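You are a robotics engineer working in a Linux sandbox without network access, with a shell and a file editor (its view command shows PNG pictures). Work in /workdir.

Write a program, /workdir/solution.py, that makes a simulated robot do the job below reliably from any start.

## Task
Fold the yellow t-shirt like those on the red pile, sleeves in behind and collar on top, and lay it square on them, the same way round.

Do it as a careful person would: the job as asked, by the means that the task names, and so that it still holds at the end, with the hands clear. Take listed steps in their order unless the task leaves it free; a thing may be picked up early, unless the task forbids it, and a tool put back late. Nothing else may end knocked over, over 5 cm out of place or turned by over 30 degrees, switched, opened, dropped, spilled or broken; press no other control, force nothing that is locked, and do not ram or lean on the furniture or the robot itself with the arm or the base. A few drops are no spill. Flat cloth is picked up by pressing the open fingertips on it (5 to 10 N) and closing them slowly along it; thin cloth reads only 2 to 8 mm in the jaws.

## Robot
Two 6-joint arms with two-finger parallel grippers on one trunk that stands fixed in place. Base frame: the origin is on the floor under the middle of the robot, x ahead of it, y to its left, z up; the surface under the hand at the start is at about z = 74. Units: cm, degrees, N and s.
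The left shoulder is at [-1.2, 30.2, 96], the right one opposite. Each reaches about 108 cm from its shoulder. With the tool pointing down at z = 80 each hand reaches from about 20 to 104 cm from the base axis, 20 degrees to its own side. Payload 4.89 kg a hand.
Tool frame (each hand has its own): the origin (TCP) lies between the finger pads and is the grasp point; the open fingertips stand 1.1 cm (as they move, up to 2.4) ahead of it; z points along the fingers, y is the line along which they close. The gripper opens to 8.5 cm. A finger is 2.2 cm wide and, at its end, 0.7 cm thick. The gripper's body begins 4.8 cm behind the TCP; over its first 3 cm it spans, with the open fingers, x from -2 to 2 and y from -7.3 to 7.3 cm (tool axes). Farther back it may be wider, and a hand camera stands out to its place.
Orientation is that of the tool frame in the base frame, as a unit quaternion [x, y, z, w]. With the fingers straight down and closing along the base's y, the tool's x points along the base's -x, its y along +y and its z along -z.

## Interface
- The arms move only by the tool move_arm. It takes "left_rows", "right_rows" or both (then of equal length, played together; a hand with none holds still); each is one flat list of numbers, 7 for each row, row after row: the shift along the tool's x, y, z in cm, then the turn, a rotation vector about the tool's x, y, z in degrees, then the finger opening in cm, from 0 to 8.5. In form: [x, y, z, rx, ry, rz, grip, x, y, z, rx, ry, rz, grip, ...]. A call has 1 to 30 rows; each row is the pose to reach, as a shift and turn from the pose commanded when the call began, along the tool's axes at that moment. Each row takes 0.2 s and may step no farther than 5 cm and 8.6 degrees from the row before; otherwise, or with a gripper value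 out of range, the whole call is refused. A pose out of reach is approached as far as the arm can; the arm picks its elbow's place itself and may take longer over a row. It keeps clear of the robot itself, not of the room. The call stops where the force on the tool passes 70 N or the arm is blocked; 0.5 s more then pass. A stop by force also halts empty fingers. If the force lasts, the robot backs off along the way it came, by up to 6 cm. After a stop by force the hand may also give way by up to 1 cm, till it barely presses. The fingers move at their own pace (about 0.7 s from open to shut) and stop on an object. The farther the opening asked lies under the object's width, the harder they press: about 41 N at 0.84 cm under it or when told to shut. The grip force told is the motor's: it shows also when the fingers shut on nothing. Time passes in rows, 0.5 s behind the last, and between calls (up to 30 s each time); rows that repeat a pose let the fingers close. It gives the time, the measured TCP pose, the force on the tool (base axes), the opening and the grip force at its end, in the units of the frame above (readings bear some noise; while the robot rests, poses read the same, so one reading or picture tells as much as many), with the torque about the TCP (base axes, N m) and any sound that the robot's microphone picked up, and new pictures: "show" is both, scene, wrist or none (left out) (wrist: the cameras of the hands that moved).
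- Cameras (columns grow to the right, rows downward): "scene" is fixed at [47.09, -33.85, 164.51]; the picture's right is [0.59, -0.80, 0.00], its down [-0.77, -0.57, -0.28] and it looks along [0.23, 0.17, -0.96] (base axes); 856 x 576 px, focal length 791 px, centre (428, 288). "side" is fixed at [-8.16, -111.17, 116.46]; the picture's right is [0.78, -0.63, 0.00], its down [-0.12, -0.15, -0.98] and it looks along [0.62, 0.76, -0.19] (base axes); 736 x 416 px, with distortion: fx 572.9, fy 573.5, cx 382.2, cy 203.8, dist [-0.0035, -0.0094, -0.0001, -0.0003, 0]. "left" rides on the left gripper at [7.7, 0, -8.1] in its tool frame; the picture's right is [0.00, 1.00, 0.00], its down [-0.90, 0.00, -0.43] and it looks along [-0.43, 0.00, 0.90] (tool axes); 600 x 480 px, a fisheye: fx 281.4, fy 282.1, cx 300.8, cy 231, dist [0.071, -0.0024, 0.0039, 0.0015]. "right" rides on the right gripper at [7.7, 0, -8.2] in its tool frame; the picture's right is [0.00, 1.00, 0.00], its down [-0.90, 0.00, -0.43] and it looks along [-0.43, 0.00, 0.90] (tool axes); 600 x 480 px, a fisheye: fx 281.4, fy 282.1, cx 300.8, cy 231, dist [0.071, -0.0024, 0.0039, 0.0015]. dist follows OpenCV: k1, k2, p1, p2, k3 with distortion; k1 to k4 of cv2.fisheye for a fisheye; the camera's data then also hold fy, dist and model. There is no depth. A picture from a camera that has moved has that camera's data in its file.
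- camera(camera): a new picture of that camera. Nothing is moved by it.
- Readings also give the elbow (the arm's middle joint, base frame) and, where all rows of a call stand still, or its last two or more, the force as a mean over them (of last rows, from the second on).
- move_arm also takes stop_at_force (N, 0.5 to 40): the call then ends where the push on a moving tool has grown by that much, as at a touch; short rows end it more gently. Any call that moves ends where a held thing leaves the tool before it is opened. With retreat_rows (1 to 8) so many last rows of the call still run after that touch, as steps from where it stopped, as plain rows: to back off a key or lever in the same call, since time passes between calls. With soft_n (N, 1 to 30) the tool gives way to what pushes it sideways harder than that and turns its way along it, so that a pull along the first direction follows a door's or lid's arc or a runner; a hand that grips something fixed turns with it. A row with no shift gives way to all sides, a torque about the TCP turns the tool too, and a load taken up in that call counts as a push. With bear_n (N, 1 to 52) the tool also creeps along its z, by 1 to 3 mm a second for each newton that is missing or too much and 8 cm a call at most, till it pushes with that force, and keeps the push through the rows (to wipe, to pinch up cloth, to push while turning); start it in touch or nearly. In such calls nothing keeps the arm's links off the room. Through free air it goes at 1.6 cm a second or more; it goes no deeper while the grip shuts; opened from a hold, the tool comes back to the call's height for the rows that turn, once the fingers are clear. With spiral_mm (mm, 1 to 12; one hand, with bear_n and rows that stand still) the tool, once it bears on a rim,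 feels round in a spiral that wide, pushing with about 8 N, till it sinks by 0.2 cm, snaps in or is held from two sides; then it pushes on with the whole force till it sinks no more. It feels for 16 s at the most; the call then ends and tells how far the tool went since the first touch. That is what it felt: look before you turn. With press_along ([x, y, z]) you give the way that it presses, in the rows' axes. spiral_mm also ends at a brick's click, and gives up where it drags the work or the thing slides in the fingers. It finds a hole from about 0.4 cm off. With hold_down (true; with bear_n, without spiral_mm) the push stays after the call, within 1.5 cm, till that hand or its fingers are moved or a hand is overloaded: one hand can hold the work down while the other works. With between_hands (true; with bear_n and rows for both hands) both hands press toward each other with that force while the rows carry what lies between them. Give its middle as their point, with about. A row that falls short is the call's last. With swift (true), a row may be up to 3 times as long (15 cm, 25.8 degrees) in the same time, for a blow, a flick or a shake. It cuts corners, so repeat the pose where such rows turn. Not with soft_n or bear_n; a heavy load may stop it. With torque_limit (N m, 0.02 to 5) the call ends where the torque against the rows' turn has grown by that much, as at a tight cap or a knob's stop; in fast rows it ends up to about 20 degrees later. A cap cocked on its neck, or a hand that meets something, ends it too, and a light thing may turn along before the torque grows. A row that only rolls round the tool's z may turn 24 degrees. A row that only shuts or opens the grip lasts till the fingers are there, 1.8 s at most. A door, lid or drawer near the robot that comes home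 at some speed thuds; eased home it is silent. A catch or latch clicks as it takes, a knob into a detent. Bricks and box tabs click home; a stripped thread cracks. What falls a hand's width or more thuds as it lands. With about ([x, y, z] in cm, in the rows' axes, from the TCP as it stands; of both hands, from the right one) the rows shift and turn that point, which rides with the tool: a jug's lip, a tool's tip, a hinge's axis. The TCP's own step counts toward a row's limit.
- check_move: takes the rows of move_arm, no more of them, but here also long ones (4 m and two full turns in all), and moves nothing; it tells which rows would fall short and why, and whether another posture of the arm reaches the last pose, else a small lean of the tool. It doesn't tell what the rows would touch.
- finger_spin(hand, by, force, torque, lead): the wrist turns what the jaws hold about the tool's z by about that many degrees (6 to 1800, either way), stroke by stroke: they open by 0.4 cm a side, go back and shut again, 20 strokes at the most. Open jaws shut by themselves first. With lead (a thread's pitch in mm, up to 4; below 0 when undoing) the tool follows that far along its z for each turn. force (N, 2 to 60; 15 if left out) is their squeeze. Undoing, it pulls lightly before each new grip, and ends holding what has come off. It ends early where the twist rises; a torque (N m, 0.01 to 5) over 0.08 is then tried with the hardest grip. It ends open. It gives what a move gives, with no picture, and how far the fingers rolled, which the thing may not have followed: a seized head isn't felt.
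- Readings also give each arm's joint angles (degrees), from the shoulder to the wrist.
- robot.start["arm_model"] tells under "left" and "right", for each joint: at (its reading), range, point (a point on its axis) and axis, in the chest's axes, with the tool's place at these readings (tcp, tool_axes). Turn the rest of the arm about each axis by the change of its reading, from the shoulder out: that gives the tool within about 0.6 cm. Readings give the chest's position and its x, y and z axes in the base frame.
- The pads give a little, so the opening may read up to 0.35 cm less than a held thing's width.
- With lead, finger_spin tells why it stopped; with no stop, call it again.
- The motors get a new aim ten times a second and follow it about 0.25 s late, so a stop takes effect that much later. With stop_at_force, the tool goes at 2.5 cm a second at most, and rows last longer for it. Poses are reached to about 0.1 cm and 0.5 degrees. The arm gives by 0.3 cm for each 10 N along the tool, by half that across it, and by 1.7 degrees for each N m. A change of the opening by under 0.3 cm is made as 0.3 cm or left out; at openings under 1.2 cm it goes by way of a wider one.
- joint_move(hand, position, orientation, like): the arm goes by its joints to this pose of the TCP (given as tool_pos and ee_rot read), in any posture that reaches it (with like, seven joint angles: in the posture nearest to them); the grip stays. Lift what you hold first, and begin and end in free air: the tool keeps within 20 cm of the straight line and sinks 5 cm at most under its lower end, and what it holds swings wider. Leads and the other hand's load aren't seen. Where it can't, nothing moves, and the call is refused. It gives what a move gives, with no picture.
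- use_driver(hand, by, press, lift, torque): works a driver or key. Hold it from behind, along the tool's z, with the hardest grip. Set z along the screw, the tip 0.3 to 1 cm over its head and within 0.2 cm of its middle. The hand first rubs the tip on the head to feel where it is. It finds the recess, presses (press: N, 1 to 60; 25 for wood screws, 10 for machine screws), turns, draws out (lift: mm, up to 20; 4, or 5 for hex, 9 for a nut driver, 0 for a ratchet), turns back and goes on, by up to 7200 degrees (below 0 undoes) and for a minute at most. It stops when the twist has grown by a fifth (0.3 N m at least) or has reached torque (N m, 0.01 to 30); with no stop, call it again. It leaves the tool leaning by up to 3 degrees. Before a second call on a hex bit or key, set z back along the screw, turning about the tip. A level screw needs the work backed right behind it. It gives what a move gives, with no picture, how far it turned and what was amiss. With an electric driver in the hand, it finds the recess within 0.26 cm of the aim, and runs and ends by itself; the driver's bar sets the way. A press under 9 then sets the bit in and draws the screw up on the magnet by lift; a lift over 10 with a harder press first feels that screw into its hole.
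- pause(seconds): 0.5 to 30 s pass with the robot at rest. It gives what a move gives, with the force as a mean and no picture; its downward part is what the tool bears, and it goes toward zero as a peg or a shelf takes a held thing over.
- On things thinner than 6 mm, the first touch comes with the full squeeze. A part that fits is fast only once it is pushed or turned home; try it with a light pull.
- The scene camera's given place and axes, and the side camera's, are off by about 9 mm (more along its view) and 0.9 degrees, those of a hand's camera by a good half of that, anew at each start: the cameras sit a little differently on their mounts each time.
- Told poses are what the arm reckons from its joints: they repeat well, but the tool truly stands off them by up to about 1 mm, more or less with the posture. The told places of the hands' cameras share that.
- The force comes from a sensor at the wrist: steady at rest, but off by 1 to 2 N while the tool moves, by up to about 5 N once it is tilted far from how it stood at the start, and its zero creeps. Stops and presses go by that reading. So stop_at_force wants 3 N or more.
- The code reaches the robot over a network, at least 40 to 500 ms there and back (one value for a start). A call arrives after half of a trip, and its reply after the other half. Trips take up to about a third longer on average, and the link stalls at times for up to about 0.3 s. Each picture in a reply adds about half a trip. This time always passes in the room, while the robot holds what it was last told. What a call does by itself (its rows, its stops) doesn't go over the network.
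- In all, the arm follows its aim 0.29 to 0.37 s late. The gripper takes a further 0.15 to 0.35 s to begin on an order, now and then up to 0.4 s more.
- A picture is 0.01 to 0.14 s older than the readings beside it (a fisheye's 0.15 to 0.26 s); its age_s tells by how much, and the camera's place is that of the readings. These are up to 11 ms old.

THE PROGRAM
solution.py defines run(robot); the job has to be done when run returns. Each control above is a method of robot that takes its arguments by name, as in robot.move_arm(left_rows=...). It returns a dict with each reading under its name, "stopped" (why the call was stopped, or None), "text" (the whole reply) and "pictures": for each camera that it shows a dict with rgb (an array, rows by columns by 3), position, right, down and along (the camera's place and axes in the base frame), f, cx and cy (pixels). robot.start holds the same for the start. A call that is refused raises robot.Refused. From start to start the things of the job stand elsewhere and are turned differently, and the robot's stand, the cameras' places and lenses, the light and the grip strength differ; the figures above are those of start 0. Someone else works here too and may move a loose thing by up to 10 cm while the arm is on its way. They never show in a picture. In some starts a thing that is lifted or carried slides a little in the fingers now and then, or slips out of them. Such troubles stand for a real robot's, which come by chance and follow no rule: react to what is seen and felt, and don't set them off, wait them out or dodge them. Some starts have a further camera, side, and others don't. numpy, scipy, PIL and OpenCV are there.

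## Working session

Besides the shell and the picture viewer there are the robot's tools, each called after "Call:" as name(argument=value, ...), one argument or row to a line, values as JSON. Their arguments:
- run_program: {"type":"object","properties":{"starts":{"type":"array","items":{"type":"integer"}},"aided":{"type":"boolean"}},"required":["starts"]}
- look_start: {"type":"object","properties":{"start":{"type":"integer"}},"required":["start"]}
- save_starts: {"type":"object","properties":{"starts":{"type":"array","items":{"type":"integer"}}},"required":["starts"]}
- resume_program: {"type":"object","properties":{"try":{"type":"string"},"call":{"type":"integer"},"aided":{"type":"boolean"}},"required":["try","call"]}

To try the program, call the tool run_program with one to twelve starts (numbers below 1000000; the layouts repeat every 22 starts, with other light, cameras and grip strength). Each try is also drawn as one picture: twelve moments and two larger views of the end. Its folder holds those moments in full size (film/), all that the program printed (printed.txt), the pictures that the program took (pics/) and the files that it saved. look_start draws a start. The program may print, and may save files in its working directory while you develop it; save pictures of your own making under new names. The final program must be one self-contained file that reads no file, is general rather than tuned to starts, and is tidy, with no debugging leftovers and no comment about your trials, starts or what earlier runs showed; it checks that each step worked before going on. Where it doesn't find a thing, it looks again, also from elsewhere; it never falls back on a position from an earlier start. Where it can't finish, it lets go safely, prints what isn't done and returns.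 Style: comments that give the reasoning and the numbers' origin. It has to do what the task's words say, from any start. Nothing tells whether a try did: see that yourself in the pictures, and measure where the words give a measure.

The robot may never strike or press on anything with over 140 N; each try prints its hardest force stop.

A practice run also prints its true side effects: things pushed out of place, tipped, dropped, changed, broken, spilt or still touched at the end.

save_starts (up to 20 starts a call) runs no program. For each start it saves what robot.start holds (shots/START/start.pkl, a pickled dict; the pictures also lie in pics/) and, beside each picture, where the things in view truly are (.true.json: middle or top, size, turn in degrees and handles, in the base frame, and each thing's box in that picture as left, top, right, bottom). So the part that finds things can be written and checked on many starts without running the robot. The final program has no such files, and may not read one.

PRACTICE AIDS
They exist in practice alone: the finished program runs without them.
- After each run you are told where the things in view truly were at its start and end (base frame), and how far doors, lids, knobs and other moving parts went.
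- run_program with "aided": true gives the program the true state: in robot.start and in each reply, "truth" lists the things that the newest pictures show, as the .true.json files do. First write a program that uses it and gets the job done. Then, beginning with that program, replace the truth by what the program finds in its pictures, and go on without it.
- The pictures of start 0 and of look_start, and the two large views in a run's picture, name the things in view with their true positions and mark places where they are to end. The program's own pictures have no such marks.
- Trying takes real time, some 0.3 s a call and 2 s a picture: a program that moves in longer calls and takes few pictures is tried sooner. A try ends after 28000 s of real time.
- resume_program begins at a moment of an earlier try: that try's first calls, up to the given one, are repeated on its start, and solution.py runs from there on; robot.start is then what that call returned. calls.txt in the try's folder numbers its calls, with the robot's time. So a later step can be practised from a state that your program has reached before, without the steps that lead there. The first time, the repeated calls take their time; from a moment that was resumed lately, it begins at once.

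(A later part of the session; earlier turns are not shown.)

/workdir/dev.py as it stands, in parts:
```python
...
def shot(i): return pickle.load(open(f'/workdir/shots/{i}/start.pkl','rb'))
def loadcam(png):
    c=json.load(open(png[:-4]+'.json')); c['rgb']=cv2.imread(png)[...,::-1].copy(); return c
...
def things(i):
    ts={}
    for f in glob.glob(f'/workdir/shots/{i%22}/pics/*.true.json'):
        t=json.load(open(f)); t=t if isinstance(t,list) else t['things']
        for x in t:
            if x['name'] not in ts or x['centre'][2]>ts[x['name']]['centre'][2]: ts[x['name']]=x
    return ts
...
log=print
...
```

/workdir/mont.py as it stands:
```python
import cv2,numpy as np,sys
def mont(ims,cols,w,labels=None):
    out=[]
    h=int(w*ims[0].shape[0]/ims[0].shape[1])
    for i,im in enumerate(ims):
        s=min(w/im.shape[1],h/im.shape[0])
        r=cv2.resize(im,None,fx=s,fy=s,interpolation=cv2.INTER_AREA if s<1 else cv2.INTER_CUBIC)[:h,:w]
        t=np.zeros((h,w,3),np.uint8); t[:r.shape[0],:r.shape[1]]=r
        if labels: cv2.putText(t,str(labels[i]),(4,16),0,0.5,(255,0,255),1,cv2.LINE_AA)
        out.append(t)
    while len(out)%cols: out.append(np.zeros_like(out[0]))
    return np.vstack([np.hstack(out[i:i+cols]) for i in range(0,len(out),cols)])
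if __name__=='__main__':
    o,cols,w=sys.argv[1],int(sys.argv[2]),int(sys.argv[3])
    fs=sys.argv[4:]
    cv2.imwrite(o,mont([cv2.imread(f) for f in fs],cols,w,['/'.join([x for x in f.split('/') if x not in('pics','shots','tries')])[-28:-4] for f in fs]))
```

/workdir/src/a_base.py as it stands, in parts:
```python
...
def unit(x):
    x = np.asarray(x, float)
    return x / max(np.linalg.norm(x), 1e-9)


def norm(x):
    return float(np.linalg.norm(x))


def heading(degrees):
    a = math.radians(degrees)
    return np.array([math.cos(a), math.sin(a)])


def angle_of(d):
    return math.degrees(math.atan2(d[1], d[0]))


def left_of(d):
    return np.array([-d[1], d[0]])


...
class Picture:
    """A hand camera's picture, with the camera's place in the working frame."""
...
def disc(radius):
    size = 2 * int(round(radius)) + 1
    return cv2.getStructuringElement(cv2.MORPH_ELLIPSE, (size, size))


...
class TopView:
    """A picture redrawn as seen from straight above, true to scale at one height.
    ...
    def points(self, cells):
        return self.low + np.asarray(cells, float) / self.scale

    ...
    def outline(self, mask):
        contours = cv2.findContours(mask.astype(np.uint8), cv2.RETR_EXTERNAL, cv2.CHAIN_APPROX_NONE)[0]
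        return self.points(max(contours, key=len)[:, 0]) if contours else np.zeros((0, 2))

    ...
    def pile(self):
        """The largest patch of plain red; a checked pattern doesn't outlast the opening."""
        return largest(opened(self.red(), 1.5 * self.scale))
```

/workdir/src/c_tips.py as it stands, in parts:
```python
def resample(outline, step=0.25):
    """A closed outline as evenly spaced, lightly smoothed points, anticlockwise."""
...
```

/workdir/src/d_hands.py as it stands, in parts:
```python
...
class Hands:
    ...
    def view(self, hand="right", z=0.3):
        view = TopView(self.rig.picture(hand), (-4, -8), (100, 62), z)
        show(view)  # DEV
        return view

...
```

View /workdir/v/a.png

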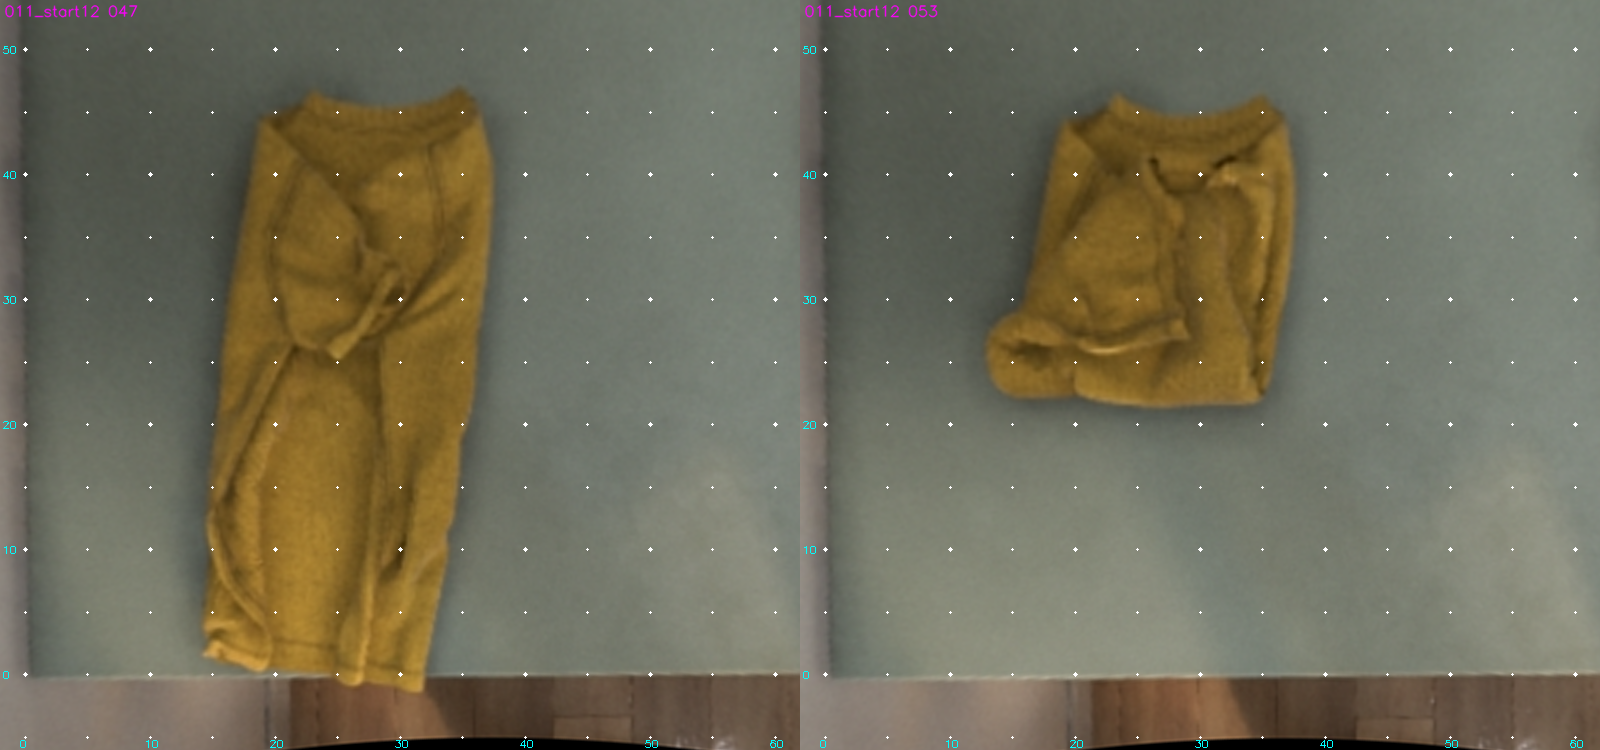

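```bash
cd /workdir && cat >> src/c_tips.py <<'E'


class Box:
    """A rectangle fitted to an outline's four sides; `axis` points along its length."""

    def __init__(self, outline, axis):
        ring = resample(outline)
        for _ in range(3):
            across = -left_of(axis)
            local = ring @ np.column_stack([across, axis])
            low, high = np.percentile(local, [3, 97], axis=0)
            local -= (low + high) / 2
            sides = []
            for sign in (-1, 1):
                side = local[(sign * local[:, 0] > 0) & (abs(local[:, 1]) < 0.36 * (high - low)[1])]
                sides.append(np.polyfit(side[:, 1], side[:, 0], 1))
            # The fold's edge is nearly straight; the collar's end is taken at the collar's points.
            foot = local[(local[:, 1] < 0) & (abs(local[:, 0]) < 0.36 * (high - low)[0])]
            ends = np.median(foot[:, 1]), np.percentile(local[abs(local[:, 0]) < 0.36 * (high - low)[0], 1], 97)
            middle = (low + high) / 2 + ((sides[0][1] + sides[1][1]) / 2, sum(ends) / 2)
            self.centre = middle[0] * across + middle[1] * axis
            self.width, self.length = sides[1][1] - sides[0][1], ends[1] - ends[0]
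            axis = unit(axis + across * (sides[0][0] + sides[1][0]) / 2)
        self.axis, self.ring = axis, ring

    def point(self, across, along):
        """A place in the box, given in halves of its width and length."""
        return self.centre - left_of(self.axis) * across * self.width / 2 + self.axis * along * self.length / 2

    def corners(self):
        return np.array([self.point(*c) for c in ((-1, -1), (1, -1), (1, 1), (-1, 1))])


def collar_end(view, mask):
    """The direction from a folded shirt's middle to its collar, whose seams show as fine dark lines."""
    centre, _, turn = cv2.minAreaRect(view.outline(mask).astype(np.float32))
    light = np.log(cv2.GaussianBlur(view.rgb[..., 0].astype(np.float32), (0, 0), 0.12 * view.scale) + 2)
    seams = cv2.morphologyEx(light, cv2.MORPH_BLACKHAT, disc(0.7 * view.scale))
    inner = ndimage.distance_transform_edt(mask) > 1.6 * view.scale
    scores = []
    for way in (heading(turn + a) for a in (0, 90, 180, 270)):
        patch = inner & (np.linalg.norm(view.grid - centre - 9 * way, axis=2) < 6)
        scores.append((np.mean(seams[patch] ** 2) if patch.any() else 0.0, angle_of(way)))
    scores.sort(reverse=True)
    return heading(scores[0][1]), scores[0][0] / max(scores[1][0], 1e-9)
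E
cat > t7.py <<'E'
from dev import *
import lib
ims=[]
for i in range(12):
    tr=things(i)['folded red t-shirt']; c=np.array(tr['centre'][:2]); o=[]
    for f in sorted(glob.glob(f'runs/006_start{i}/pics/00[12]_right.png')):
        v=TopView(Picture(loadcam(f),np.zeros(3),np.eye(3)),c-20,c+20,77.5,8); m=v.pile()
        ax,conf=collar_end(v,m); b=Box(v.outline(m),ax)
        d=b.centre-c
        o.append('%.1f ang %5.1f d %4.1f %4.1f  %.1f x %.1f'%(conf,(angle_of(b.axis)-90-tr['yaw']+180)%360-180,d@-left_of(b.axis),d@b.axis,b.width,b.length))
    print(i,*o,sep='  | ')
E
python3 t7.py; python3 - <<'E'
from dev import *
m=shot(0)['arm_model']['right']; print(m['range'],m['at'])
E
```

```text
0  | 3.8 ang   0.5 d  0.7 -0.5  20.5 x 23.5  | 4.5 ang  -1.2 d  0.1  0.2  20.9 x 23.6
1  | 1.8 ang   1.5 d  0.6 -0.8  20.3 x 23.3  | 3.0 ang  -0.5 d  0.1  0.6  20.2 x 22.8
2  | 4.9 ang  -1.0 d -0.7 -0.5  19.6 x 22.4  | 5.6 ang  -0.8 d -0.1 -0.6  19.4 x 22.0
3  | 3.5 ang   0.6 d -0.5 -0.8  19.7 x 22.6  | 4.9 ang   0.2 d  0.4 -0.1  19.7 x 22.2
4  | 2.3 ang   1.0 d -0.6 -0.7  19.8 x 22.7  | 4.0 ang   0.4 d  0.2 -0.3  20.0 x 22.7
5  | 2.7 ang   1.4 d  0.2 -0.3  20.1 x 23.1  | 4.1 ang  -0.3 d  0.2 -0.0  19.9 x 22.5
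6  | 2.2 ang   0.6 d -0.6 -1.6  19.6 x 22.4  | 3.9 ang  -0.3 d  0.6 -0.4  19.5 x 22.1
7  | 4.5 ang   1.1 d  0.5 -0.6  20.2 x 23.1  | 5.3 ang  -0.6 d  0.6  0.6  20.3 x 23.0
8  | 2.8 ang   1.1 d -0.5 -0.5  19.8 x 22.5  | 3.8 ang  -0.2 d  0.1  0.0  19.5 x 22.1
9  | 2.4 ang   1.3 d -0.3 -0.7  19.8 x 22.5
10  | 5.2 ang  -0.6 d  0.0 -1.1  19.6 x 22.2  | 6.3 ang  -0.9 d  0.2 -0.1  19.4 x 22.0
11  | 1.9 ang   0.9 d  0.6 -1.1  20.0 x 22.7
[[-170.0, 170.0], [-95.0, 112.0], [0.0, 0.0], [2.0, 164.0], [-66.0, 273.0], [-170.0, 170.0], [-175.0, 175.0]] [-25.63, -10.99, 0.0, 115.89, 104.98, 90.04, -25.75]
```

```bash
cd /workdir; ls; ls runs; cat mk.sh; cat src/a_base.py
```

```text
__pycache__
dev.py
devhooks.py
exp.py
exp_survey.py
fake.py
kin.py
lib.py
mk.sh
mont.py
pics
runs
rv.py
shots
solution.py
src
start0
t1.py
t2.py
t3.py
t4.py
t5.py
t6.py
t7.py
v
xlib.py
003_start0
004_start0
004_start22
004_start44
005_start0
005_start1
005_start12
005_start13
005_start17
005_start21
005_start22
005_start3
005_start4
005_start6
005_start7
005_start8
006_start0
006_start1
006_start10
006_start11
006_start2
006_start3
006_start4
006_start5
006_start6
006_start7
006_start8
006_start9
007_start0
007_start12
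007_start23
008_start12
009_start12
010_start12
011_start12
cat src/*.py devhooks.py ${1:-exp.py} > solution.py; python3 -m py_compile solution.py; date
import math

import cv2
import numpy as np
from scipy import ndimage
from scipy.spatial.transform import Rotation

UP = np.array([0.0, 0.0, 1.0])
OPEN = 8.5          # the gripper's widest opening
TIP = 2.4           # shut fingertips stand this far ahead of the TCP
FINGER = 1.1        # half a finger's width
ROW_S = 0.2         # a row's duration


class Trouble(Exception):
    """A step did not work; the message says which."""


def unit(x):
    x = np.asarray(x, float)
    return x / max(np.linalg.norm(x), 1e-9)


def norm(x):
    return float(np.linalg.norm(x))


def heading(degrees):
    a = math.radians(degrees)
    return np.array([math.cos(a), math.sin(a)])


def angle_of(d):
    return math.degrees(math.atan2(d[1], d[0]))


def left_of(d):
    return np.array([-d[1], d[0]])


def at(xy, z):
    return np.array([xy[0], xy[1], z], float)


def leaning(tilt, toward):
    """The fingers' direction when they lean from straight down toward a heading."""
    t = math.radians(tilt)
    return at(unit(toward[:2]) * math.sin(t), -math.cos(t))


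# ---------------------------------------------------------------- arms

class Arm:
    """One arm's geometry, in the working frame.

    A pose is 7 numbers: the TCP, the fingers' direction, and the roll of the
    last joint. Interpolating these never winds that joint past its stop.
    """

    ROLL_LIMIT = 168.0   # the joint stops at 175

    def __init__(self, name, model, chest, chest_axes):
        self.name = name
        point = np.array(model["point"]) @ chest_axes + chest
        axis = np.array(model["axis"]) @ chest_axes
        tcp = np.array(model["tcp"]) @ chest_axes + chest
        side = unit(axis[1])

        def in_plane(d):
            return norm(d - side * (d @ side))

        self.foot = self.base = point[0]
        self.upper = in_plane(point[3] - point[1])
        self.fore = in_plane(point[4] - point[3])
        self.hand = abs((point[5] - tcp) @ unit(axis[6]))
        wrist = tcp + unit(point[6] - tcp) * self.hand
        self.link = in_plane(wrist - point[4])
        self.offset = float((wrist - point[0]) @ side)

    def chain(self, p, fingers):
        """The last link's direction, the forearm's end, and its distance from the shoulder."""
        wrist = p - fingers * self.hand
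        d = wrist - self.base
        r = max(norm(d[:2]), abs(self.offset) + 1)
        ahead = heading(angle_of(d) - math.degrees(math.asin(self.offset / r)))
        side = at(left_of(ahead), 0)
        link = unit(np.cross(fingers, side))
        end = wrist - link * self.link - side * self.offset
        return link, end, norm(end - self.base)

    def spare(self, p, fingers):
        """How much farther the arm could stretch."""
        return self.upper + self.fore - self.chain(p, fingers)[2]

    def axes(self, pose):
        z = unit(pose[3:6])
        link = self.chain(pose[:3], z)[0]
        r = math.radians(pose[6])
        x = -(link * math.cos(r) + np.cross(link, z) * math.sin(r))
        return np.column_stack([x, np.cross(z, x), z])

    def roll(self, p, fingers, front):
        """The roll that turns the hand's front (the side away from its camera) toward `front`."""
        link = self.chain(p, fingers)[0]
        return math.degrees(math.atan2(front @ np.cross(link, fingers), front @ link))

    def pose(self, p, fingers=-UP, front=None, near=None):
        """With `near`, the fingers may swap places: the roll nearest to it is taken."""
        p, fingers = np.asarray(p, float), unit(fingers)
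        roll = 0.0 if front is None else self.roll(p, fingers, np.resize(np.r_[front, 0.0], 3))
        if near is not None:
            roll += 180 * round((near - roll) / 180)
            if abs(roll) > self.ROLL_LIMIT:
                roll -= math.copysign(180, roll)
        return np.r_[p, fingers, np.clip(roll, -self.ROLL_LIMIT, self.ROLL_LIMIT)]

    def within_reach(self, pose):
        """The pose, leaned about its fingertips as far as the arm needs to reach it."""
        tips, fingers = pose[:3] + TIP * unit(pose[3:6]), unit(pose[3:6])
        away = at(unit((tips - self.base)[:2]), 0)
        for _ in range(40):
            if self.spare(tips - TIP * fingers, fingers) > 1.0:
                break
            fingers = unit(fingers + 0.015 * away)
        return np.r_[tips - TIP * fingers, fingers, pose[6]]


class Rig:
    """The robot, seen from a working frame that is later laid on the table's corner."""

    def __init__(self, robot):
        self.robot = robot
        self.now = robot.start
        chest, axes = np.array(self.now["chest position"]), np.array(self.now["chest axes"])
        self.arms = {h: Arm(h, robot.start["arm_model"][h], chest, axes) for h in ("left", "right")}
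        self.left, self.right = self.arms["left"], self.arms["right"]
        self.grip = {h: OPEN if self.width(h) > 1.5 else 0.0 for h in self.arms}
        self.set_frame(np.zeros(3), np.eye(3))

    def set_frame(self, origin, axes):
        self.origin, self.frame = origin, axes
        for arm in self.arms.values():
            arm.base = (arm.foot - origin) @ axes

    def width(self, hand):
        return self.now[hand + "_grip_width"]

    def force(self, hand):
        return np.array(self.now[hand + "_ft_force"]) @ self.frame

    def tcp(self, hand):
        return (np.array(self.now[hand + "_tool_pos"]) - self.origin) @ self.frame

    def axes(self, hand):
        return self.frame.T @ Rotation.from_quat(self.now[hand + "_ee_rot"]).as_matrix()

    def pose(self, hand):
        p, axes = self.tcp(hand), self.axes(hand)
        return np.r_[p, axes[:, 2], self.arms[hand].roll(p, axes[:, 2], -axes[:, 0])]

    def picture(self, hand, fresh=False):
        reply = self.now
        if fresh or hand not in (reply.get("pictures") or {}):
            reply = self.robot.camera(camera=hand)
        return Picture(reply["pictures"][hand], self.origin, self.frame)

    def plan(self):
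        return Plan(self)


class Plan:
    """A sequence of moves, sent in as few calls as possible."""

    def __init__(self, rig):
        self.rig = rig
        self.state = {h: np.r_[rig.pose(h), rig.grip[h]] for h in rig.arms}
        self.legs = []
        self.used = set()

    def pose(self, hand):
        return self.state[hand][:7].copy()

    def go(self, left=None, right=None, speed=22.0, ease=1, grip=None):
        """Pass through the poses, both hands in step.

        `ease` averages the path over so many rows. That rounds its corners, and
        over 6 rows (a hanging shirt's period of 1.3 s) it leaves no swing.
        """
        ways = {h: np.atleast_2d(w) for h, w in (("left", left), ("right", right)) if w is not None}
        self.used |= set(ways)
        rows = {h: [s[:7]] for h, s in self.state.items()}
        for i in range(max(len(w) for w in ways.values())):
            goals = {h: ways[h][min(i, len(ways[h]) - 1)] if h in ways else rows[h][-1] for h in rows}
            count = max(self._count(h, rows[h][-1], goals[h], speed) for h in ways)
            for h in rows:
                rows[h] += list(np.linspace(rows[h][-1], goals[h], count + 1)[1:])
        leg = {}
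        for h in rows:
            path = np.array([rows[h][0]] * (ease - 1) + rows[h][1:] + [rows[h][-1]] * (ease - 1))
            path = [path[i:i + ease].mean(0) for i in range(len(path) - ease + 1)]
            if h in ways:
                path = [self.rig.arms[h].within_reach(pose) for pose in path]
            opening = grip if grip is not None and h in ways else self.state[h][7]
            leg[h] = np.c_[path, np.full(len(path), opening)]
        return self._add(leg)

    def _count(self, hand, a, b, speed):
        """Rows needed to keep under the speed and under a row's limit of 5 cm and 8.6 degrees."""
        arm = self.rig.arms[hand]
        turns = Rotation.from_matrix([arm.axes(x) for x in np.linspace(a, b, 9)])
        turn = 8 * np.degrees((turns[:-1].inv() * turns[1:]).magnitude()).max()
        return max(1, math.ceil(norm(b[:3] - a[:3]) / min(speed * ROW_S, 4.7)), math.ceil(turn / 7.8))

    def grip(self, **openings):
        """A row that only works the fingers lasts until they are there."""
        self.used |= set(openings)
        return self._add({h: np.r_[s[:7], openings.get(h, s[7])][None] for h, s in self.state.items()})

    def wait(self, rows):
        return self._add({h: np.tile(s, (rows, 1)) for h, s in self.state.items()})

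    def _add(self, leg):
        self.legs.append(leg)
        self.state = {h: leg[h][-1] for h in leg}
        return self

    def run(self, look=False, **options):
        """Returns why the robot stopped early, or None."""
        calls = []
        for leg in self.legs:
            for i in range(0, len(leg["left"]), 30):
                part = {h: leg[h][i:i + 30] for h in leg}
                if calls and len(calls[-1]["left"]) + len(part["left"]) <= 30:
                    calls[-1] = {h: np.vstack([calls[-1][h], part[h]]) for h in part}
                else:
                    calls.append(part)
        rig = self.rig
        for call in calls:
            arguments = dict(options, **{h + "_rows": self._rows(h, call[h]) for h in self.used})
            if look and call is calls[-1]:
                arguments["show"] = "wrist"
            checked(rig.robot, arguments)  # DEV
            rig.now = rig.robot.move_arm(**arguments)
            for h in self.used:
                rig.grip[h] = float(call[h][0 if rig.now["stopped"] else -1, 7])
            if rig.now["stopped"]:
                return rig.now["stopped"]
        return None

    def _rows(self, hand, path):
        """Rows from the measured pose; a step over the limit is cut short and made up by the next."""
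        p, axes = self.rig.tcp(hand), self.rig.axes(hand)
        shift, turn, rows = np.zeros(3), Rotation.identity(), []
        for pose in path:
            step = (pose[:3] - p) @ axes - shift
            shift = shift + step * min(1.0, 4.95 / max(norm(step), 1e-9))
            goal = Rotation.from_matrix(axes.T @ self.rig.arms[hand].axes(pose))
            step = (turn.inv() * goal).as_rotvec(degrees=True)
            turn = turn * Rotation.from_rotvec(step * min(1.0, 8.3 / max(norm(step), 1e-9)), degrees=True)
            rows += [*shift, *turn.as_rotvec(degrees=True), pose[7]]
        return [round(float(x), 3) for x in rows]


# ---------------------------------------------------------------- pictures

class Picture:
    """A hand camera's picture, with the camera's place in the working frame."""

    def __init__(self, data, origin, frame):
        self.rgb = np.ascontiguousarray(data["rgb"], np.uint8)
        self.place = (np.array(data["position"]) - origin) @ frame
        self.axes = frame.T @ np.column_stack([data["right"], data["down"], data["along"]])
        self.focal = np.array([data["f"], data.get("fy", data["f"])])
        self.centre = np.array([data["cx"], data["cy"]])
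        self.theta = np.linspace(0, 1.5, 301)
        self.radius = self.theta * np.polyval([*np.array(data["dist"])[::-1], 1], self.theta ** 2)

    def pixels(self, points):
        d = (points - self.place) @ self.axes
        r = np.hypot(d[..., 0], d[..., 1]) + 1e-9
        scale = np.interp(np.arctan2(r, d[..., 2]), self.theta, self.radius) / r
        return d[..., :2] * scale[..., None] * self.focal + self.centre

    def rays(self, pixels):
        d = (np.asarray(pixels, float) - self.centre) / self.focal
        r = np.hypot(d[..., 0], d[..., 1]) + 1e-9
        theta = np.interp(r, self.radius, self.theta)
        return np.concatenate([d * (np.sin(theta) / r)[..., None], np.cos(theta)[..., None]], -1) @ self.axes.T

    def clear(self):
        """Pixels inside the lens's circle that the open fingers don't cover."""
        rows, cols = np.indices(self.rgb.shape[:2])
        x, y = (cols - self.centre[0]) / self.focal[0], (rows - self.centre[1]) / self.focal[1]
        # The open fingertips show 0.2 to 0.3 rad under the centre and 0.37 rad to each side.
        return (np.hypot(x, y) < 1.15) & ((y < 0.16) | ((abs(x) < 0.3) & (y < 0.55)))


def disc(radius):
    size = 2 * int(round(radius)) + 1
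    return cv2.getStructuringElement(cv2.MORPH_ELLIPSE, (size, size))


def opened(mask, radius):
    return cv2.morphologyEx(mask.astype(np.uint8), cv2.MORPH_OPEN, disc(radius)) > 0


def closed(mask, radius):
    return cv2.morphologyEx(mask.astype(np.uint8), cv2.MORPH_CLOSE, disc(radius)) > 0


def largest(mask):
    labels, count = ndimage.label(mask)
    if count == 0:
        return mask
    return labels == 1 + np.argmax(np.bincount(labels.ravel())[1:])


class TopView:
    """A picture redrawn as seen from straight above, true to scale at one height.

    Colours are told by log(red/green) and log(blue/green), less the table's,
    which takes out shade and the camera's cast. The shirt then reads
    (0.3, -0.8), the pile (0.8, 0), wood (0.3, -0.2) and the wall (0.1, 0.05).
    """

    def __init__(self, picture, low, high, z=0.0, scale=5.0):
        self.picture, self.low, self.z, self.scale = picture, np.array(low, float), z, scale
        cols, rows = np.ceil((np.array(high) - self.low) * scale).astype(int)
        self.grid = self.points(np.stack(np.meshgrid(np.arange(cols), np.arange(rows)), -1))
        source = picture.pixels(np.dstack([self.grid, np.full((rows, cols), z)])).astype(np.float32)
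        self.rgb = cv2.remap(picture.rgb, source, None, cv2.INTER_CUBIC)
        self.seen = cv2.remap(picture.clear().astype(np.uint8), source, None, cv2.INTER_NEAREST) > 0
        r, g, b = cv2.split(np.log(cv2.GaussianBlur(self.rgb.astype(np.float32), (0, 0), 0.8) + 2))
        self.redness, self.blueness = r - g, b - g
        coloured = opened(self.seen & ((self.redness > 0.5) | (self.blueness < -0.65)), scale / 2)
        table = self.seen & (self.redness < 0.1) & (self.blueness > -0.35)
        table &= ndimage.distance_transform_edt(~coloured) < 10 * scale
        if table.any():
            self.redness -= np.median(self.redness[table])
            self.blueness -= np.median(self.blueness[table])

    def points(self, cells):
        return self.low + np.asarray(cells, float) / self.scale

    def cells(self, points):
        return (np.asarray(points, float) - self.low) * self.scale

    def sample(self, image, points):
        cells = self.cells(points)
        return ndimage.map_coordinates(np.asarray(image, np.float32), [cells[..., 1], cells[..., 0]], order=1)

    def area(self, mask):
        return mask.sum() / self.scale ** 2

    def outline(self, mask):
        contours = cv2.findContours(mask.astype(np.uint8), cv2.RETR_EXTERNAL, cv2.CHAIN_APPROX_NONE)[0]
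        return self.points(max(contours, key=len)[:, 0]) if contours else np.zeros((0, 2))

    def yellow(self):
        return self.seen & (self.blueness < -0.42) & (self.redness < 0.62)

    def red(self):
        return self.seen & (self.redness > 0.45) & (self.blueness > -0.3)

    def shirt(self):
        """The shirt, with its print."""
        return ndimage.binary_fill_holes(largest(opened(self.yellow(), 1)))

    def pile(self):
        """The largest patch of plain red; a checked pattern doesn't outlast the opening."""
        return largest(opened(self.red(), 1.5 * self.scale))
```

```bash
cd /workdir; cat src/b_table.py src/c_tips.py
```

```text
def find_table(picture, height):
    """The table's corner next to the shirt, and the direction along its near edge (base frame).

    The top is greener than the floor and the wall; both edges are found as
    the straight lines over which that steps up most.
    """
    view = TopView(picture, picture.place[:2] - 90, picture.place[:2] + 90, height, 2.0)
    shirt = view.shirt()
    if view.area(shirt) < 60:
        return None
    middle = view.grid[shirt].mean(0)
    plain = view.seen & ~ndimage.binary_dilation(shirt | view.pile(), iterations=3)
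    green = np.clip(-0.75 * view.redness - 0.25 * view.blueness, -0.12, 0.02)
    offsets = np.arange(-55, 0, 0.5)

    def edge(inward, span):
        points = middle + offsets[:, None, None] * inward + span[None, :, None] * left_of(inward)
        values, valid = view.sample(green, points), view.sample(plain, points) > 0.99
        steps = np.where(valid[6:] & valid[:-6], values[6:] - values[:-6], 0).mean(1)
        steps = ndimage.gaussian_filter1d(steps, 2)
        return steps.max(), offsets[3 + steps.argmax()]

    ahead = angle_of(middle)
    _, angle = max((edge(heading(a), np.arange(-70, 15))[0], a) for a in ahead + np.arange(-60, 30, 1.0))
    inward = heading(angle)
    along = -left_of(inward)
    near_step, near = edge(inward, np.arange(-40, 15))
    end_step, end = edge(along, np.arange(near + 3, near + 45))
    if min(near_step, end_step) < 0.012:
        return None
    return middle + near * inward + end * along, along


def resample(outline, step=0.25):
    """A closed outline as evenly spaced, lightly smoothed points, anticlockwise."""
    if cv2.contourArea(outline.astype(np.float32), True) < 0:
        outline = outline[::-1]
    ring = ndimage.gaussian_filter1d(outline, 1.0, axis=0, mode="wrap")
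    ring = np.vstack([ring, ring[:1]])
    run = np.r_[0, np.cumsum(np.linalg.norm(np.diff(ring, axis=0), axis=1))]
    marks = np.arange(0, run[-1], step)
    return np.column_stack([np.interp(marks, run, ring[:, k]) for k in (0, 1)])


class Tip:
    """A corner of the outline: its place, the way it points, and how far it turns (degrees)."""

    def __init__(self, place, out, turn):
        self.place, self.out, self.turn = place, out, turn


def find_tips(outline, span=3.0, least=50):
    ring = resample(outline)
    count = int(span / 0.25)
    before, after = ring - np.roll(ring, count, 0), np.roll(ring, -count, 0) - ring
    turn = np.degrees(np.arctan2(before[:, 0] * after[:, 1] - before[:, 1] * after[:, 0], (before * after).sum(1)))
    peaks = (turn == ndimage.maximum_filter1d(turn, 2 * count + 1, mode="wrap")) & (turn > least)
    return [Tip(ring[i], unit(unit(before[i]) - unit(after[i])), turn[i]) for i in np.flatnonzero(peaks)]


def triangulate(first, second, point):
    """The height of what the first picture shows at a point of the table: where both pictures agree."""
    patch = np.dstack([*np.meshgrid(*[np.arange(-1.6, 1.7, 0.1)] * 2), np.zeros((33, 33))])
    images = [cv2.GaussianBlur(p.rgb.astype(np.float32), (0, 0), 1.0) for p in (first, second)]
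    best = (np.inf, None)
    for z in np.arange(-0.5, 9.0, 0.2):
        centre = at(point, 0) + (first.place - at(point, 0)) * z / first.place[2]
        a, b = (cv2.remap(image, p.pixels(centre + patch).astype(np.float32), None, cv2.INTER_LINEAR)
                for image, p in zip(images, (first, second)))
        cost = (a - b).var((0, 1)).sum()
        if cost < best[0]:
            best = (cost, centre)
    return best[1]


class Box:
    """A rectangle fitted to an outline's four sides; `axis` points along its length."""

    def __init__(self, outline, axis):
        ring = resample(outline)
        for _ in range(3):
            across = -left_of(axis)
            local = ring @ np.column_stack([across, axis])
            low, high = np.percentile(local, [3, 97], axis=0)
            local -= (low + high) / 2
            sides = []
            for sign in (-1, 1):
                side = local[(sign * local[:, 0] > 0) & (abs(local[:, 1]) < 0.36 * (high - low)[1])]
                sides.append(np.polyfit(side[:, 1], side[:, 0], 1))
            # The fold's edge is nearly straight; the collar's end is taken at the collar's points.
            foot = local[(local[:, 1] < 0) & (abs(local[:, 0]) < 0.36 * (high - low)[0])]
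            ends = np.median(foot[:, 1]), np.percentile(local[abs(local[:, 0]) < 0.36 * (high - low)[0], 1], 97)
            middle = (low + high) / 2 + ((sides[0][1] + sides[1][1]) / 2, sum(ends) / 2)
            self.centre = middle[0] * across + middle[1] * axis
            self.width, self.length = sides[1][1] - sides[0][1], ends[1] - ends[0]
            axis = unit(axis + across * (sides[0][0] + sides[1][0]) / 2)
        self.axis, self.ring = axis, ring

    def point(self, across, along):
        """A place in the box, given in halves of its width and length."""
        return self.centre - left_of(self.axis) * across * self.width / 2 + self.axis * along * self.length / 2

    def corners(self):
        return np.array([self.point(*c) for c in ((-1, -1), (1, -1), (1, 1), (-1, 1))])


def collar_end(view, mask):
    """The direction from a folded shirt's middle to its collar, whose seams show as fine dark lines."""
    centre, _, turn = cv2.minAreaRect(view.outline(mask).astype(np.float32))
    light = np.log(cv2.GaussianBlur(view.rgb[..., 0].astype(np.float32), (0, 0), 0.12 * view.scale) + 2)
    seams = cv2.morphologyEx(light, cv2.MORPH_BLACKHAT, disc(0.7 * view.scale))
    inner = ndimage.distance_transform_edt(mask) > 1.6 * view.scale
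    scores = []
    for way in (heading(turn + a) for a in (0, 90, 180, 270)):
        patch = inner & (np.linalg.norm(view.grid - centre - 9 * way, axis=2) < 6)
        scores.append((np.mean(seams[patch] ** 2) if patch.any() else 0.0, angle_of(way)))
    scores.sort(reverse=True)
    return heading(scores[0][1]), scores[0][0] / max(scores[1][0], 1e-9)
```

```bash
cd /workdir; cat src/d_hands.py src/e_spread.py
```

```text
# ---------------------------------------------------------------- handling cloth

class Hands:
    """Looking at the table and pinching cloth on it, in the table's frame.

    x runs along the near edge from the corner by the wall, y into the table,
    z up from its top. A hand is placed by its shut fingertips.
    """

    PRESS = 0.38      # the arm gives 0.3 cm per 10 N: about 5 N with open fingers, 12 N shut
    HOLDING = 0.12    # empty jaws read under 0.05 cm, two layers of the shirt 0.2 or more
    # Corners of the gripper's body and of its camera, in the tool's frame.
    HULL = np.array([(x, s * y, z) for s in (-1, 1) for x, y, z in
                     ((2, 7.3, -5), (-2, 7.3, -5), (-4.5, 4.5, -12), (10.5, 2.5, -8))])

    def __init__(self, robot):
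        self.rig = Rig(robot)
        self.arms = self.rig.arms

    def room(self, hand, pose):
        """What is left of the arm's reach, and of its way to the wall at the table's end."""
        arm, p, fingers = self.arms[hand], pose[:3], pose[3:6]
        room = min(arm.spare(p, fingers) - 1.5, p[0] + (self.HULL @ arm.axes(pose)[0]).min())
        if hand == "left":
            # The forearm, about 5.5 cm thick to each side, runs one wrist offset nearer the wall than the hand.
            room = min(room, (p - fingers * arm.hand)[0] - abs(arm.offset) - 5.5)
        return room

    def pose(self, hand, xy, z, front, level=False):
        """The fingertips' lowest point at (xy, z), the jaws closing across `front`.

        Where the arm needs it the hand leans away from the shoulder or toward the
        wall; with `level` only in the plane of `front`, so both fingertips touch alike.
        """
        arm, front = self.arms[hand], unit(front)
        away = np.asarray(xy) - arm.base[:2]
        turns = range(0, 91 if hand == "left" else 31, 30)
        ways = [front * np.sign(front @ away)] if level else [heading(angle_of(away) + a) for a in turns]
        options = []
        for tilt in range(0, 70, 3):
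            for toward in ways:
                fingers = leaning(tilt, toward)
                pose = arm.pose(at(xy, z + FINGER * math.sin(math.radians(tilt))) - TIP * fingers, fingers, front)
                options.append((self.room(hand, pose), pose))
                if options[-1][0] >= 0:
                    return pose
        return max(options, key=lambda o: o[0])[1]

    def front_for(self, hand, xy, wish, either=True):
        """The front nearest to the wish with which the hand can pinch at xy.

        Leaning by over 36 degrees would bring the hand's camera down on the table.
        """
        def cost(front):
            pose = self.pose(hand, xy, 0, front, level=True)
            tilt = math.degrees(math.acos(min(1.0, -pose[5])))
            short = max(0.0, -self.room(hand, pose))
            off = math.degrees(math.acos(min(1.0, abs(front @ unit(wish)))))
            return off + 0.6 * tilt + 10 * max(0.0, tilt - 36) + 100 * short + 0.05 * abs(pose[6])

        angles = np.r_[np.arange(-60, 61, 10), np.arange(120, 241, 10) if either else []]
        return min((heading(angle_of(wish) + a) for a in angles), key=cost)

    def tips(self, hand):
        return self.rig.tcp(hand) + TIP * self.rig.axes(hand)[:, 2]

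    def holds(self, hand):
        return self.rig.grip[hand] == 0 and self.rig.width(hand) > self.HOLDING

    def run(self, plan, look=False, **options):
        held = [h for h in self.arms if self.holds(h)]
        stopped = plan.run(look, **options)
        note(self.rig, stopped, plan)  # DEV
        for hand in held:
            if self.rig.grip[hand] == 0 and not self.holds(hand):
                raise Trouble(f"the shirt slipped from the {hand} hand")
        if stopped and "stop_at_force" not in options:
            raise Trouble(stopped)
        return stopped

    def park_left(self):
        """Off the table, and farther from the wall than the forearm reaches."""
        return self.pose("left", (38, -22), 24, heading(90))

    def overhead(self, centre=(34, 24)):
        """From 50 cm up the camera sees 60 cm between the picture's top and the fingers."""
        return self.pose("right", np.add(centre, (3, 0)), 50, heading(90))

    def view(self, hand="right", z=0.3):
        view = TopView(self.rig.picture(hand), (-4, -8), (100, 62), z)
        show(view)  # DEV
        return view

    def hover(self, hand, xy, front, z=14.0, aside=0.0):
        """A pose from which the camera looks down on xy."""
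        return self.pose(hand, xy + 2.0 * front + aside * left_of(front), z, front)

    def close_tip(self, hand, tip):
        """The tip nearest to one that was seen from afar, in the hand's newest picture."""
        view = TopView(self.rig.picture(hand), tip.place - 14, tip.place + 14, 0.0, 8.0)
        show(view)  # DEV
        inside = ndimage.binary_erosion(view.seen, iterations=4)
        tips = [t for t in find_tips(view.outline(view.shirt()), least=35)
                if t.out @ tip.out > 0.4 and view.sample(inside, t.place[None])[0] > 0.9]
        if not tips:
            raise Trouble("a corner of the shirt is no longer where it was")
        return max(tips, key=lambda t: (t.place - tip.place) @ tip.out - 0.5 * norm(t.place - tip.place))

    def pinch(self, opening=4.0, lift=2.0, **spots):
        """Press the open fingertips on the cloth and shut them along it; spots are (xy, front)."""
        def poses(z):
            return {h: self.pose(h, xy, z, front, level=True) for h, (xy, front) in spots.items()}

        plan = self.rig.plan().go(**poses(3.0), grip=opening).go(**poses(-self.PRESS), speed=7).wait(1)
        self.run(plan.grip(**{h: 0.0 for h in spots}))
        missed = [h for h in spots if not self.holds(h)]
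        if missed:
            self.run(self.rig.plan().go(**poses(lift), speed=10))
            raise Trouble(f"the {missed[0]} hand caught no cloth")


class Folder(Hands):

    def survey(self):
        rig = self.rig
        self.run(rig.plan().go(right=rig.right.pose([60, -45, 130], front=heading(-45))).wait(1), look=True)
        found = find_table(rig.picture("right"), 74)
        if not found:
            raise Trouble("no table")
        corner, along = found
        rig.set_frame(at(corner, 74), np.column_stack([at(along, 0), at(left_of(along), 0), UP]))

    def pick_corner(self, view):
        """Pinch the sharpest tip that lies flat: a raised one is a fold's end, not a corner."""
        rig = self.rig
        tips = sorted(find_tips(view.outline(view.shirt())), key=lambda t: -t.turn)[:3]
        found = []
        for tip in tips:
            front = self.front_for("right", tip.place, tip.out)
            plan = rig.plan().go(right=self.hover("right", tip.place + 3 * tip.out, front, 18, 4), left=self.park_left())
            self.run(plan.wait(2), look=True)
            first, near = rig.picture("right"), self.close_tip("right", tip)
            plan = rig.plan().go(right=self.hover("right", tip.place + 3 * tip.out, front, 18, -4))
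            self.run(plan.wait(2), look=True)
            place = triangulate(first, rig.picture("right"), near.place)
            log("tip", tip.place, tip.turn, place, near.out)  # DEV
            found.append((place[2], place[:2], near.out))
            if place[2] < 1.8:
                break
        _, place, out = min(found, key=lambda f: f[0])
        front = self.front_for("right", place, out)
        self.run(rig.plan().go(right=self.pose("right", place - out, 12, front), grip=4.0))
        self.pinch(right=(place - out, front))

    def trail(self):
        """Hang the shirt from the right hand and draw it out over the table, its lowest corner trailing."""
        rig = self.rig
        here = self.tips("right")[:2]
        way = unit([36, 44])
        start = np.array([27.0, 5.0])
        front = heading(150)
        plan = rig.plan().go(right=[self.pose("right", here, 12, -rig.axes("right")[:2, 0]),
                                    self.pose("right", (here + start) / 2 + (4, 4), 40, front),
                                    self.pose("right", start + 2 * way, 63, front)], ease=5)
        self.run(plan.wait(1))
        plan = rig.plan().go(right=[self.pose("right", start + 8 * way, 52, front),
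                                    self.pose("right", start + 34 * way, 28, heading(110)),
                                    self.pose("right", start + 55 * way, 14, heading(90))],
                             left=[self.park_left(), self.pose("left", start + (4, -14), 28, heading(90)),
                                   self.pose("left", start + (4, -2), 24, heading(90))], ease=3)
        self.run(plan.wait(1), look=True)
        view = self.view("left")
        tips = find_tips(view.outline(view.shirt()), least=35)
        if not tips:
            raise Trouble("the trailing corner wasn't seen")
        tip = min(tips, key=lambda t: t.place @ way)
        length = norm(self.tips("right") - at(tip.place, 0))
        log("trail", tip.place, tip.out, tip.turn, length)  # DEV
        return tip, length

    def third_corner(self, tip, length):
        rig = self.rig
        front = heading(np.clip(angle_of(-tip.out), 65, 115))
        self.pinch(left=(tip.place - 1.1 * tip.out, front))
        way = heading(80)
        drag = left_of(way)

        def both(x, z):
            left = np.array([x, 1.0])
            return self.pose("left", left, z, heading(90)), self.pose("right", left + (length - 1) * way, z, heading(100))

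        poses = [both(34, 22), both(37, 42)]
        self.run(rig.plan().go(*zip(*poses), ease=4).wait(1))
        poses = [both(31, 32), both(16, 14)]
        self.run(rig.plan().go(*zip(*poses), ease=3).grip(right=OPEN).go(right=self.pose("right", (46, 24), 34, heading(90)), ease=2).wait(1), look=True)
        view = self.view("right")
        tips = find_tips(view.outline(view.shirt()), least=35)
        tip = min(tips, key=lambda t: t.place @ drag)
        log("third", tip.place, tip.out, tip.turn)  # DEV
        return tip

    def side_pair(self, tip):
        rig = self.rig
        front = heading(angle_of(tip.out) + 55)
        self.run(rig.plan().go(right=self.pose("right", tip.place, 8, front), grip=4.0))
        self.pinch(right=(tip.place - 1.6 * tip.out, front))

        def both(left, right, turn=95):
            return self.pose("left", left[:2], left[2], heading(90)), self.pose("right", right[:2], right[2], heading(turn))

        poses = [both((30, 4, 26), (46, 32, 30), 60), both((48, 9, 44), (58, 42, 53))]
        self.run(rig.plan().go(*zip(*poses), ease=5).wait(1), look=True)
        poses = [both((47, 11, 31), (50, 45, 38)), both((35, 9, 14), (31, 43, 17), 100), both((24, 6, 6), (17, 38, 7), 100),
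                 both((13, 4, 2.5), (6, 35, 3), 100)]
        self.run(rig.plan().go(*zip(*poses), ease=3), look=True)
        plan = rig.plan().grip(left=3.0, right=3.0).go(*both((14, 4, 10), (7, 35, 10), 100))
        self.run(plan.go(left=self.park_left(), right=self.overhead(), grip=OPEN, ease=2).wait(1), look=True)

    def landmarks(self, view):
        ring = resample(view.outline(view.shirt()))
        top = ring[:, 1].max()
        neck = ring[ring[:, 1] > top - 2.0]
        neck = np.array([(neck[:, 0].min() + neck[:, 0].max()) / 2, top])
        upper, lower = ring[ring[:, 1] > top - 24], ring[ring[:, 1] < top - 30]
        hem = {s: lower[np.argmax(lower @ [s, -1])] for s in (-1, 1)}
        cuff = {s: upper[np.argmax(upper[:, 0] * s)] for s in (-1, 1)}
        show(view, [neck, *hem.values(), *cuff.values()])  # DEV
        log("marks", neck, hem, cuff)  # DEV
        return neck, hem, cuff

    def clear_view(self, plan):
        self.run(plan.go(left=self.park_left(), right=self.overhead(), grip=OPEN, ease=2).wait(1), look=True)
        return self.view()

    def fold_side(self, side, neck, axis, hem, cuff, half=(9.0, 11.0), opening=4.0):
        rig = self.rig
        out = -side * left_of(axis)
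        spots = {"left": hem - 1.2 * out + max(1.6, 1.8 - hem[1]) * axis, "right": cuff - 1.4 * out}
        fronts = {h: self.front_for(h, spots[h], axis, either=False) for h in spots}
        self.run(rig.plan().go(**{h: self.pose(h, spots[h], 8, fronts[h], level=True) for h in spots}, grip=opening))
        self.pinch(opening, **{h: (spots[h], fronts[h]) for h in spots})
        reach = {h: (spots[h] - neck) @ out - w - opening / 4 - 0.4 for h, w in zip(spots, half)}
        log("fold", spots, reach, fronts)  # DEV

        def place(h, a, rise=0.0):
            d = reach[h]
            z = min(0.9 * d + 0.5, 10) * math.sin(a) + 1.5 * a / math.pi + rise
            return self.pose(h, spots[h] - out * d * (1 - math.cos(a)), z, fronts[h])

        ways = {h: [place(h, a) for a in np.radians([30, 60, 90, 120, 150, 180])] for h in spots}
        self.run(rig.plan().go(**ways, speed=18, ease=2), look=True)
        return self.clear_view(rig.plan().grip(left=2.5, right=2.5).go(**{h: place(h, math.pi, 7) for h in spots}))

    def fold_half(self, neck, axis, hem, opening=4.0, high=11):
        rig = self.rig
        spot = hem + max(1.2, opening / 2 + 0.8 - hem[1]) * axis
        front = left_of(axis)
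        self.run(rig.plan().go(right=self.pose("right", spot, 8, front), grip=opening))
        self.pinch(opening, right=(spot, front))
        goal = neck - axis * (2.0 + (spot - hem) @ axis + opening / 2)
        path = [self.pose("right", spot + (goal - spot) * (1 - math.cos(a)) / 2, high * math.sin(a) + 2.0 * a / math.pi, front)
                for a in np.radians([25, 50, 75, 105, 130, 155, 180])]
        self.run(rig.plan().go(right=path, speed=18, ease=2), look=True)
        return self.clear_view(rig.plan().grip(right=2.5).go(right=self.pose("right", goal + axis, 9, front)))
```

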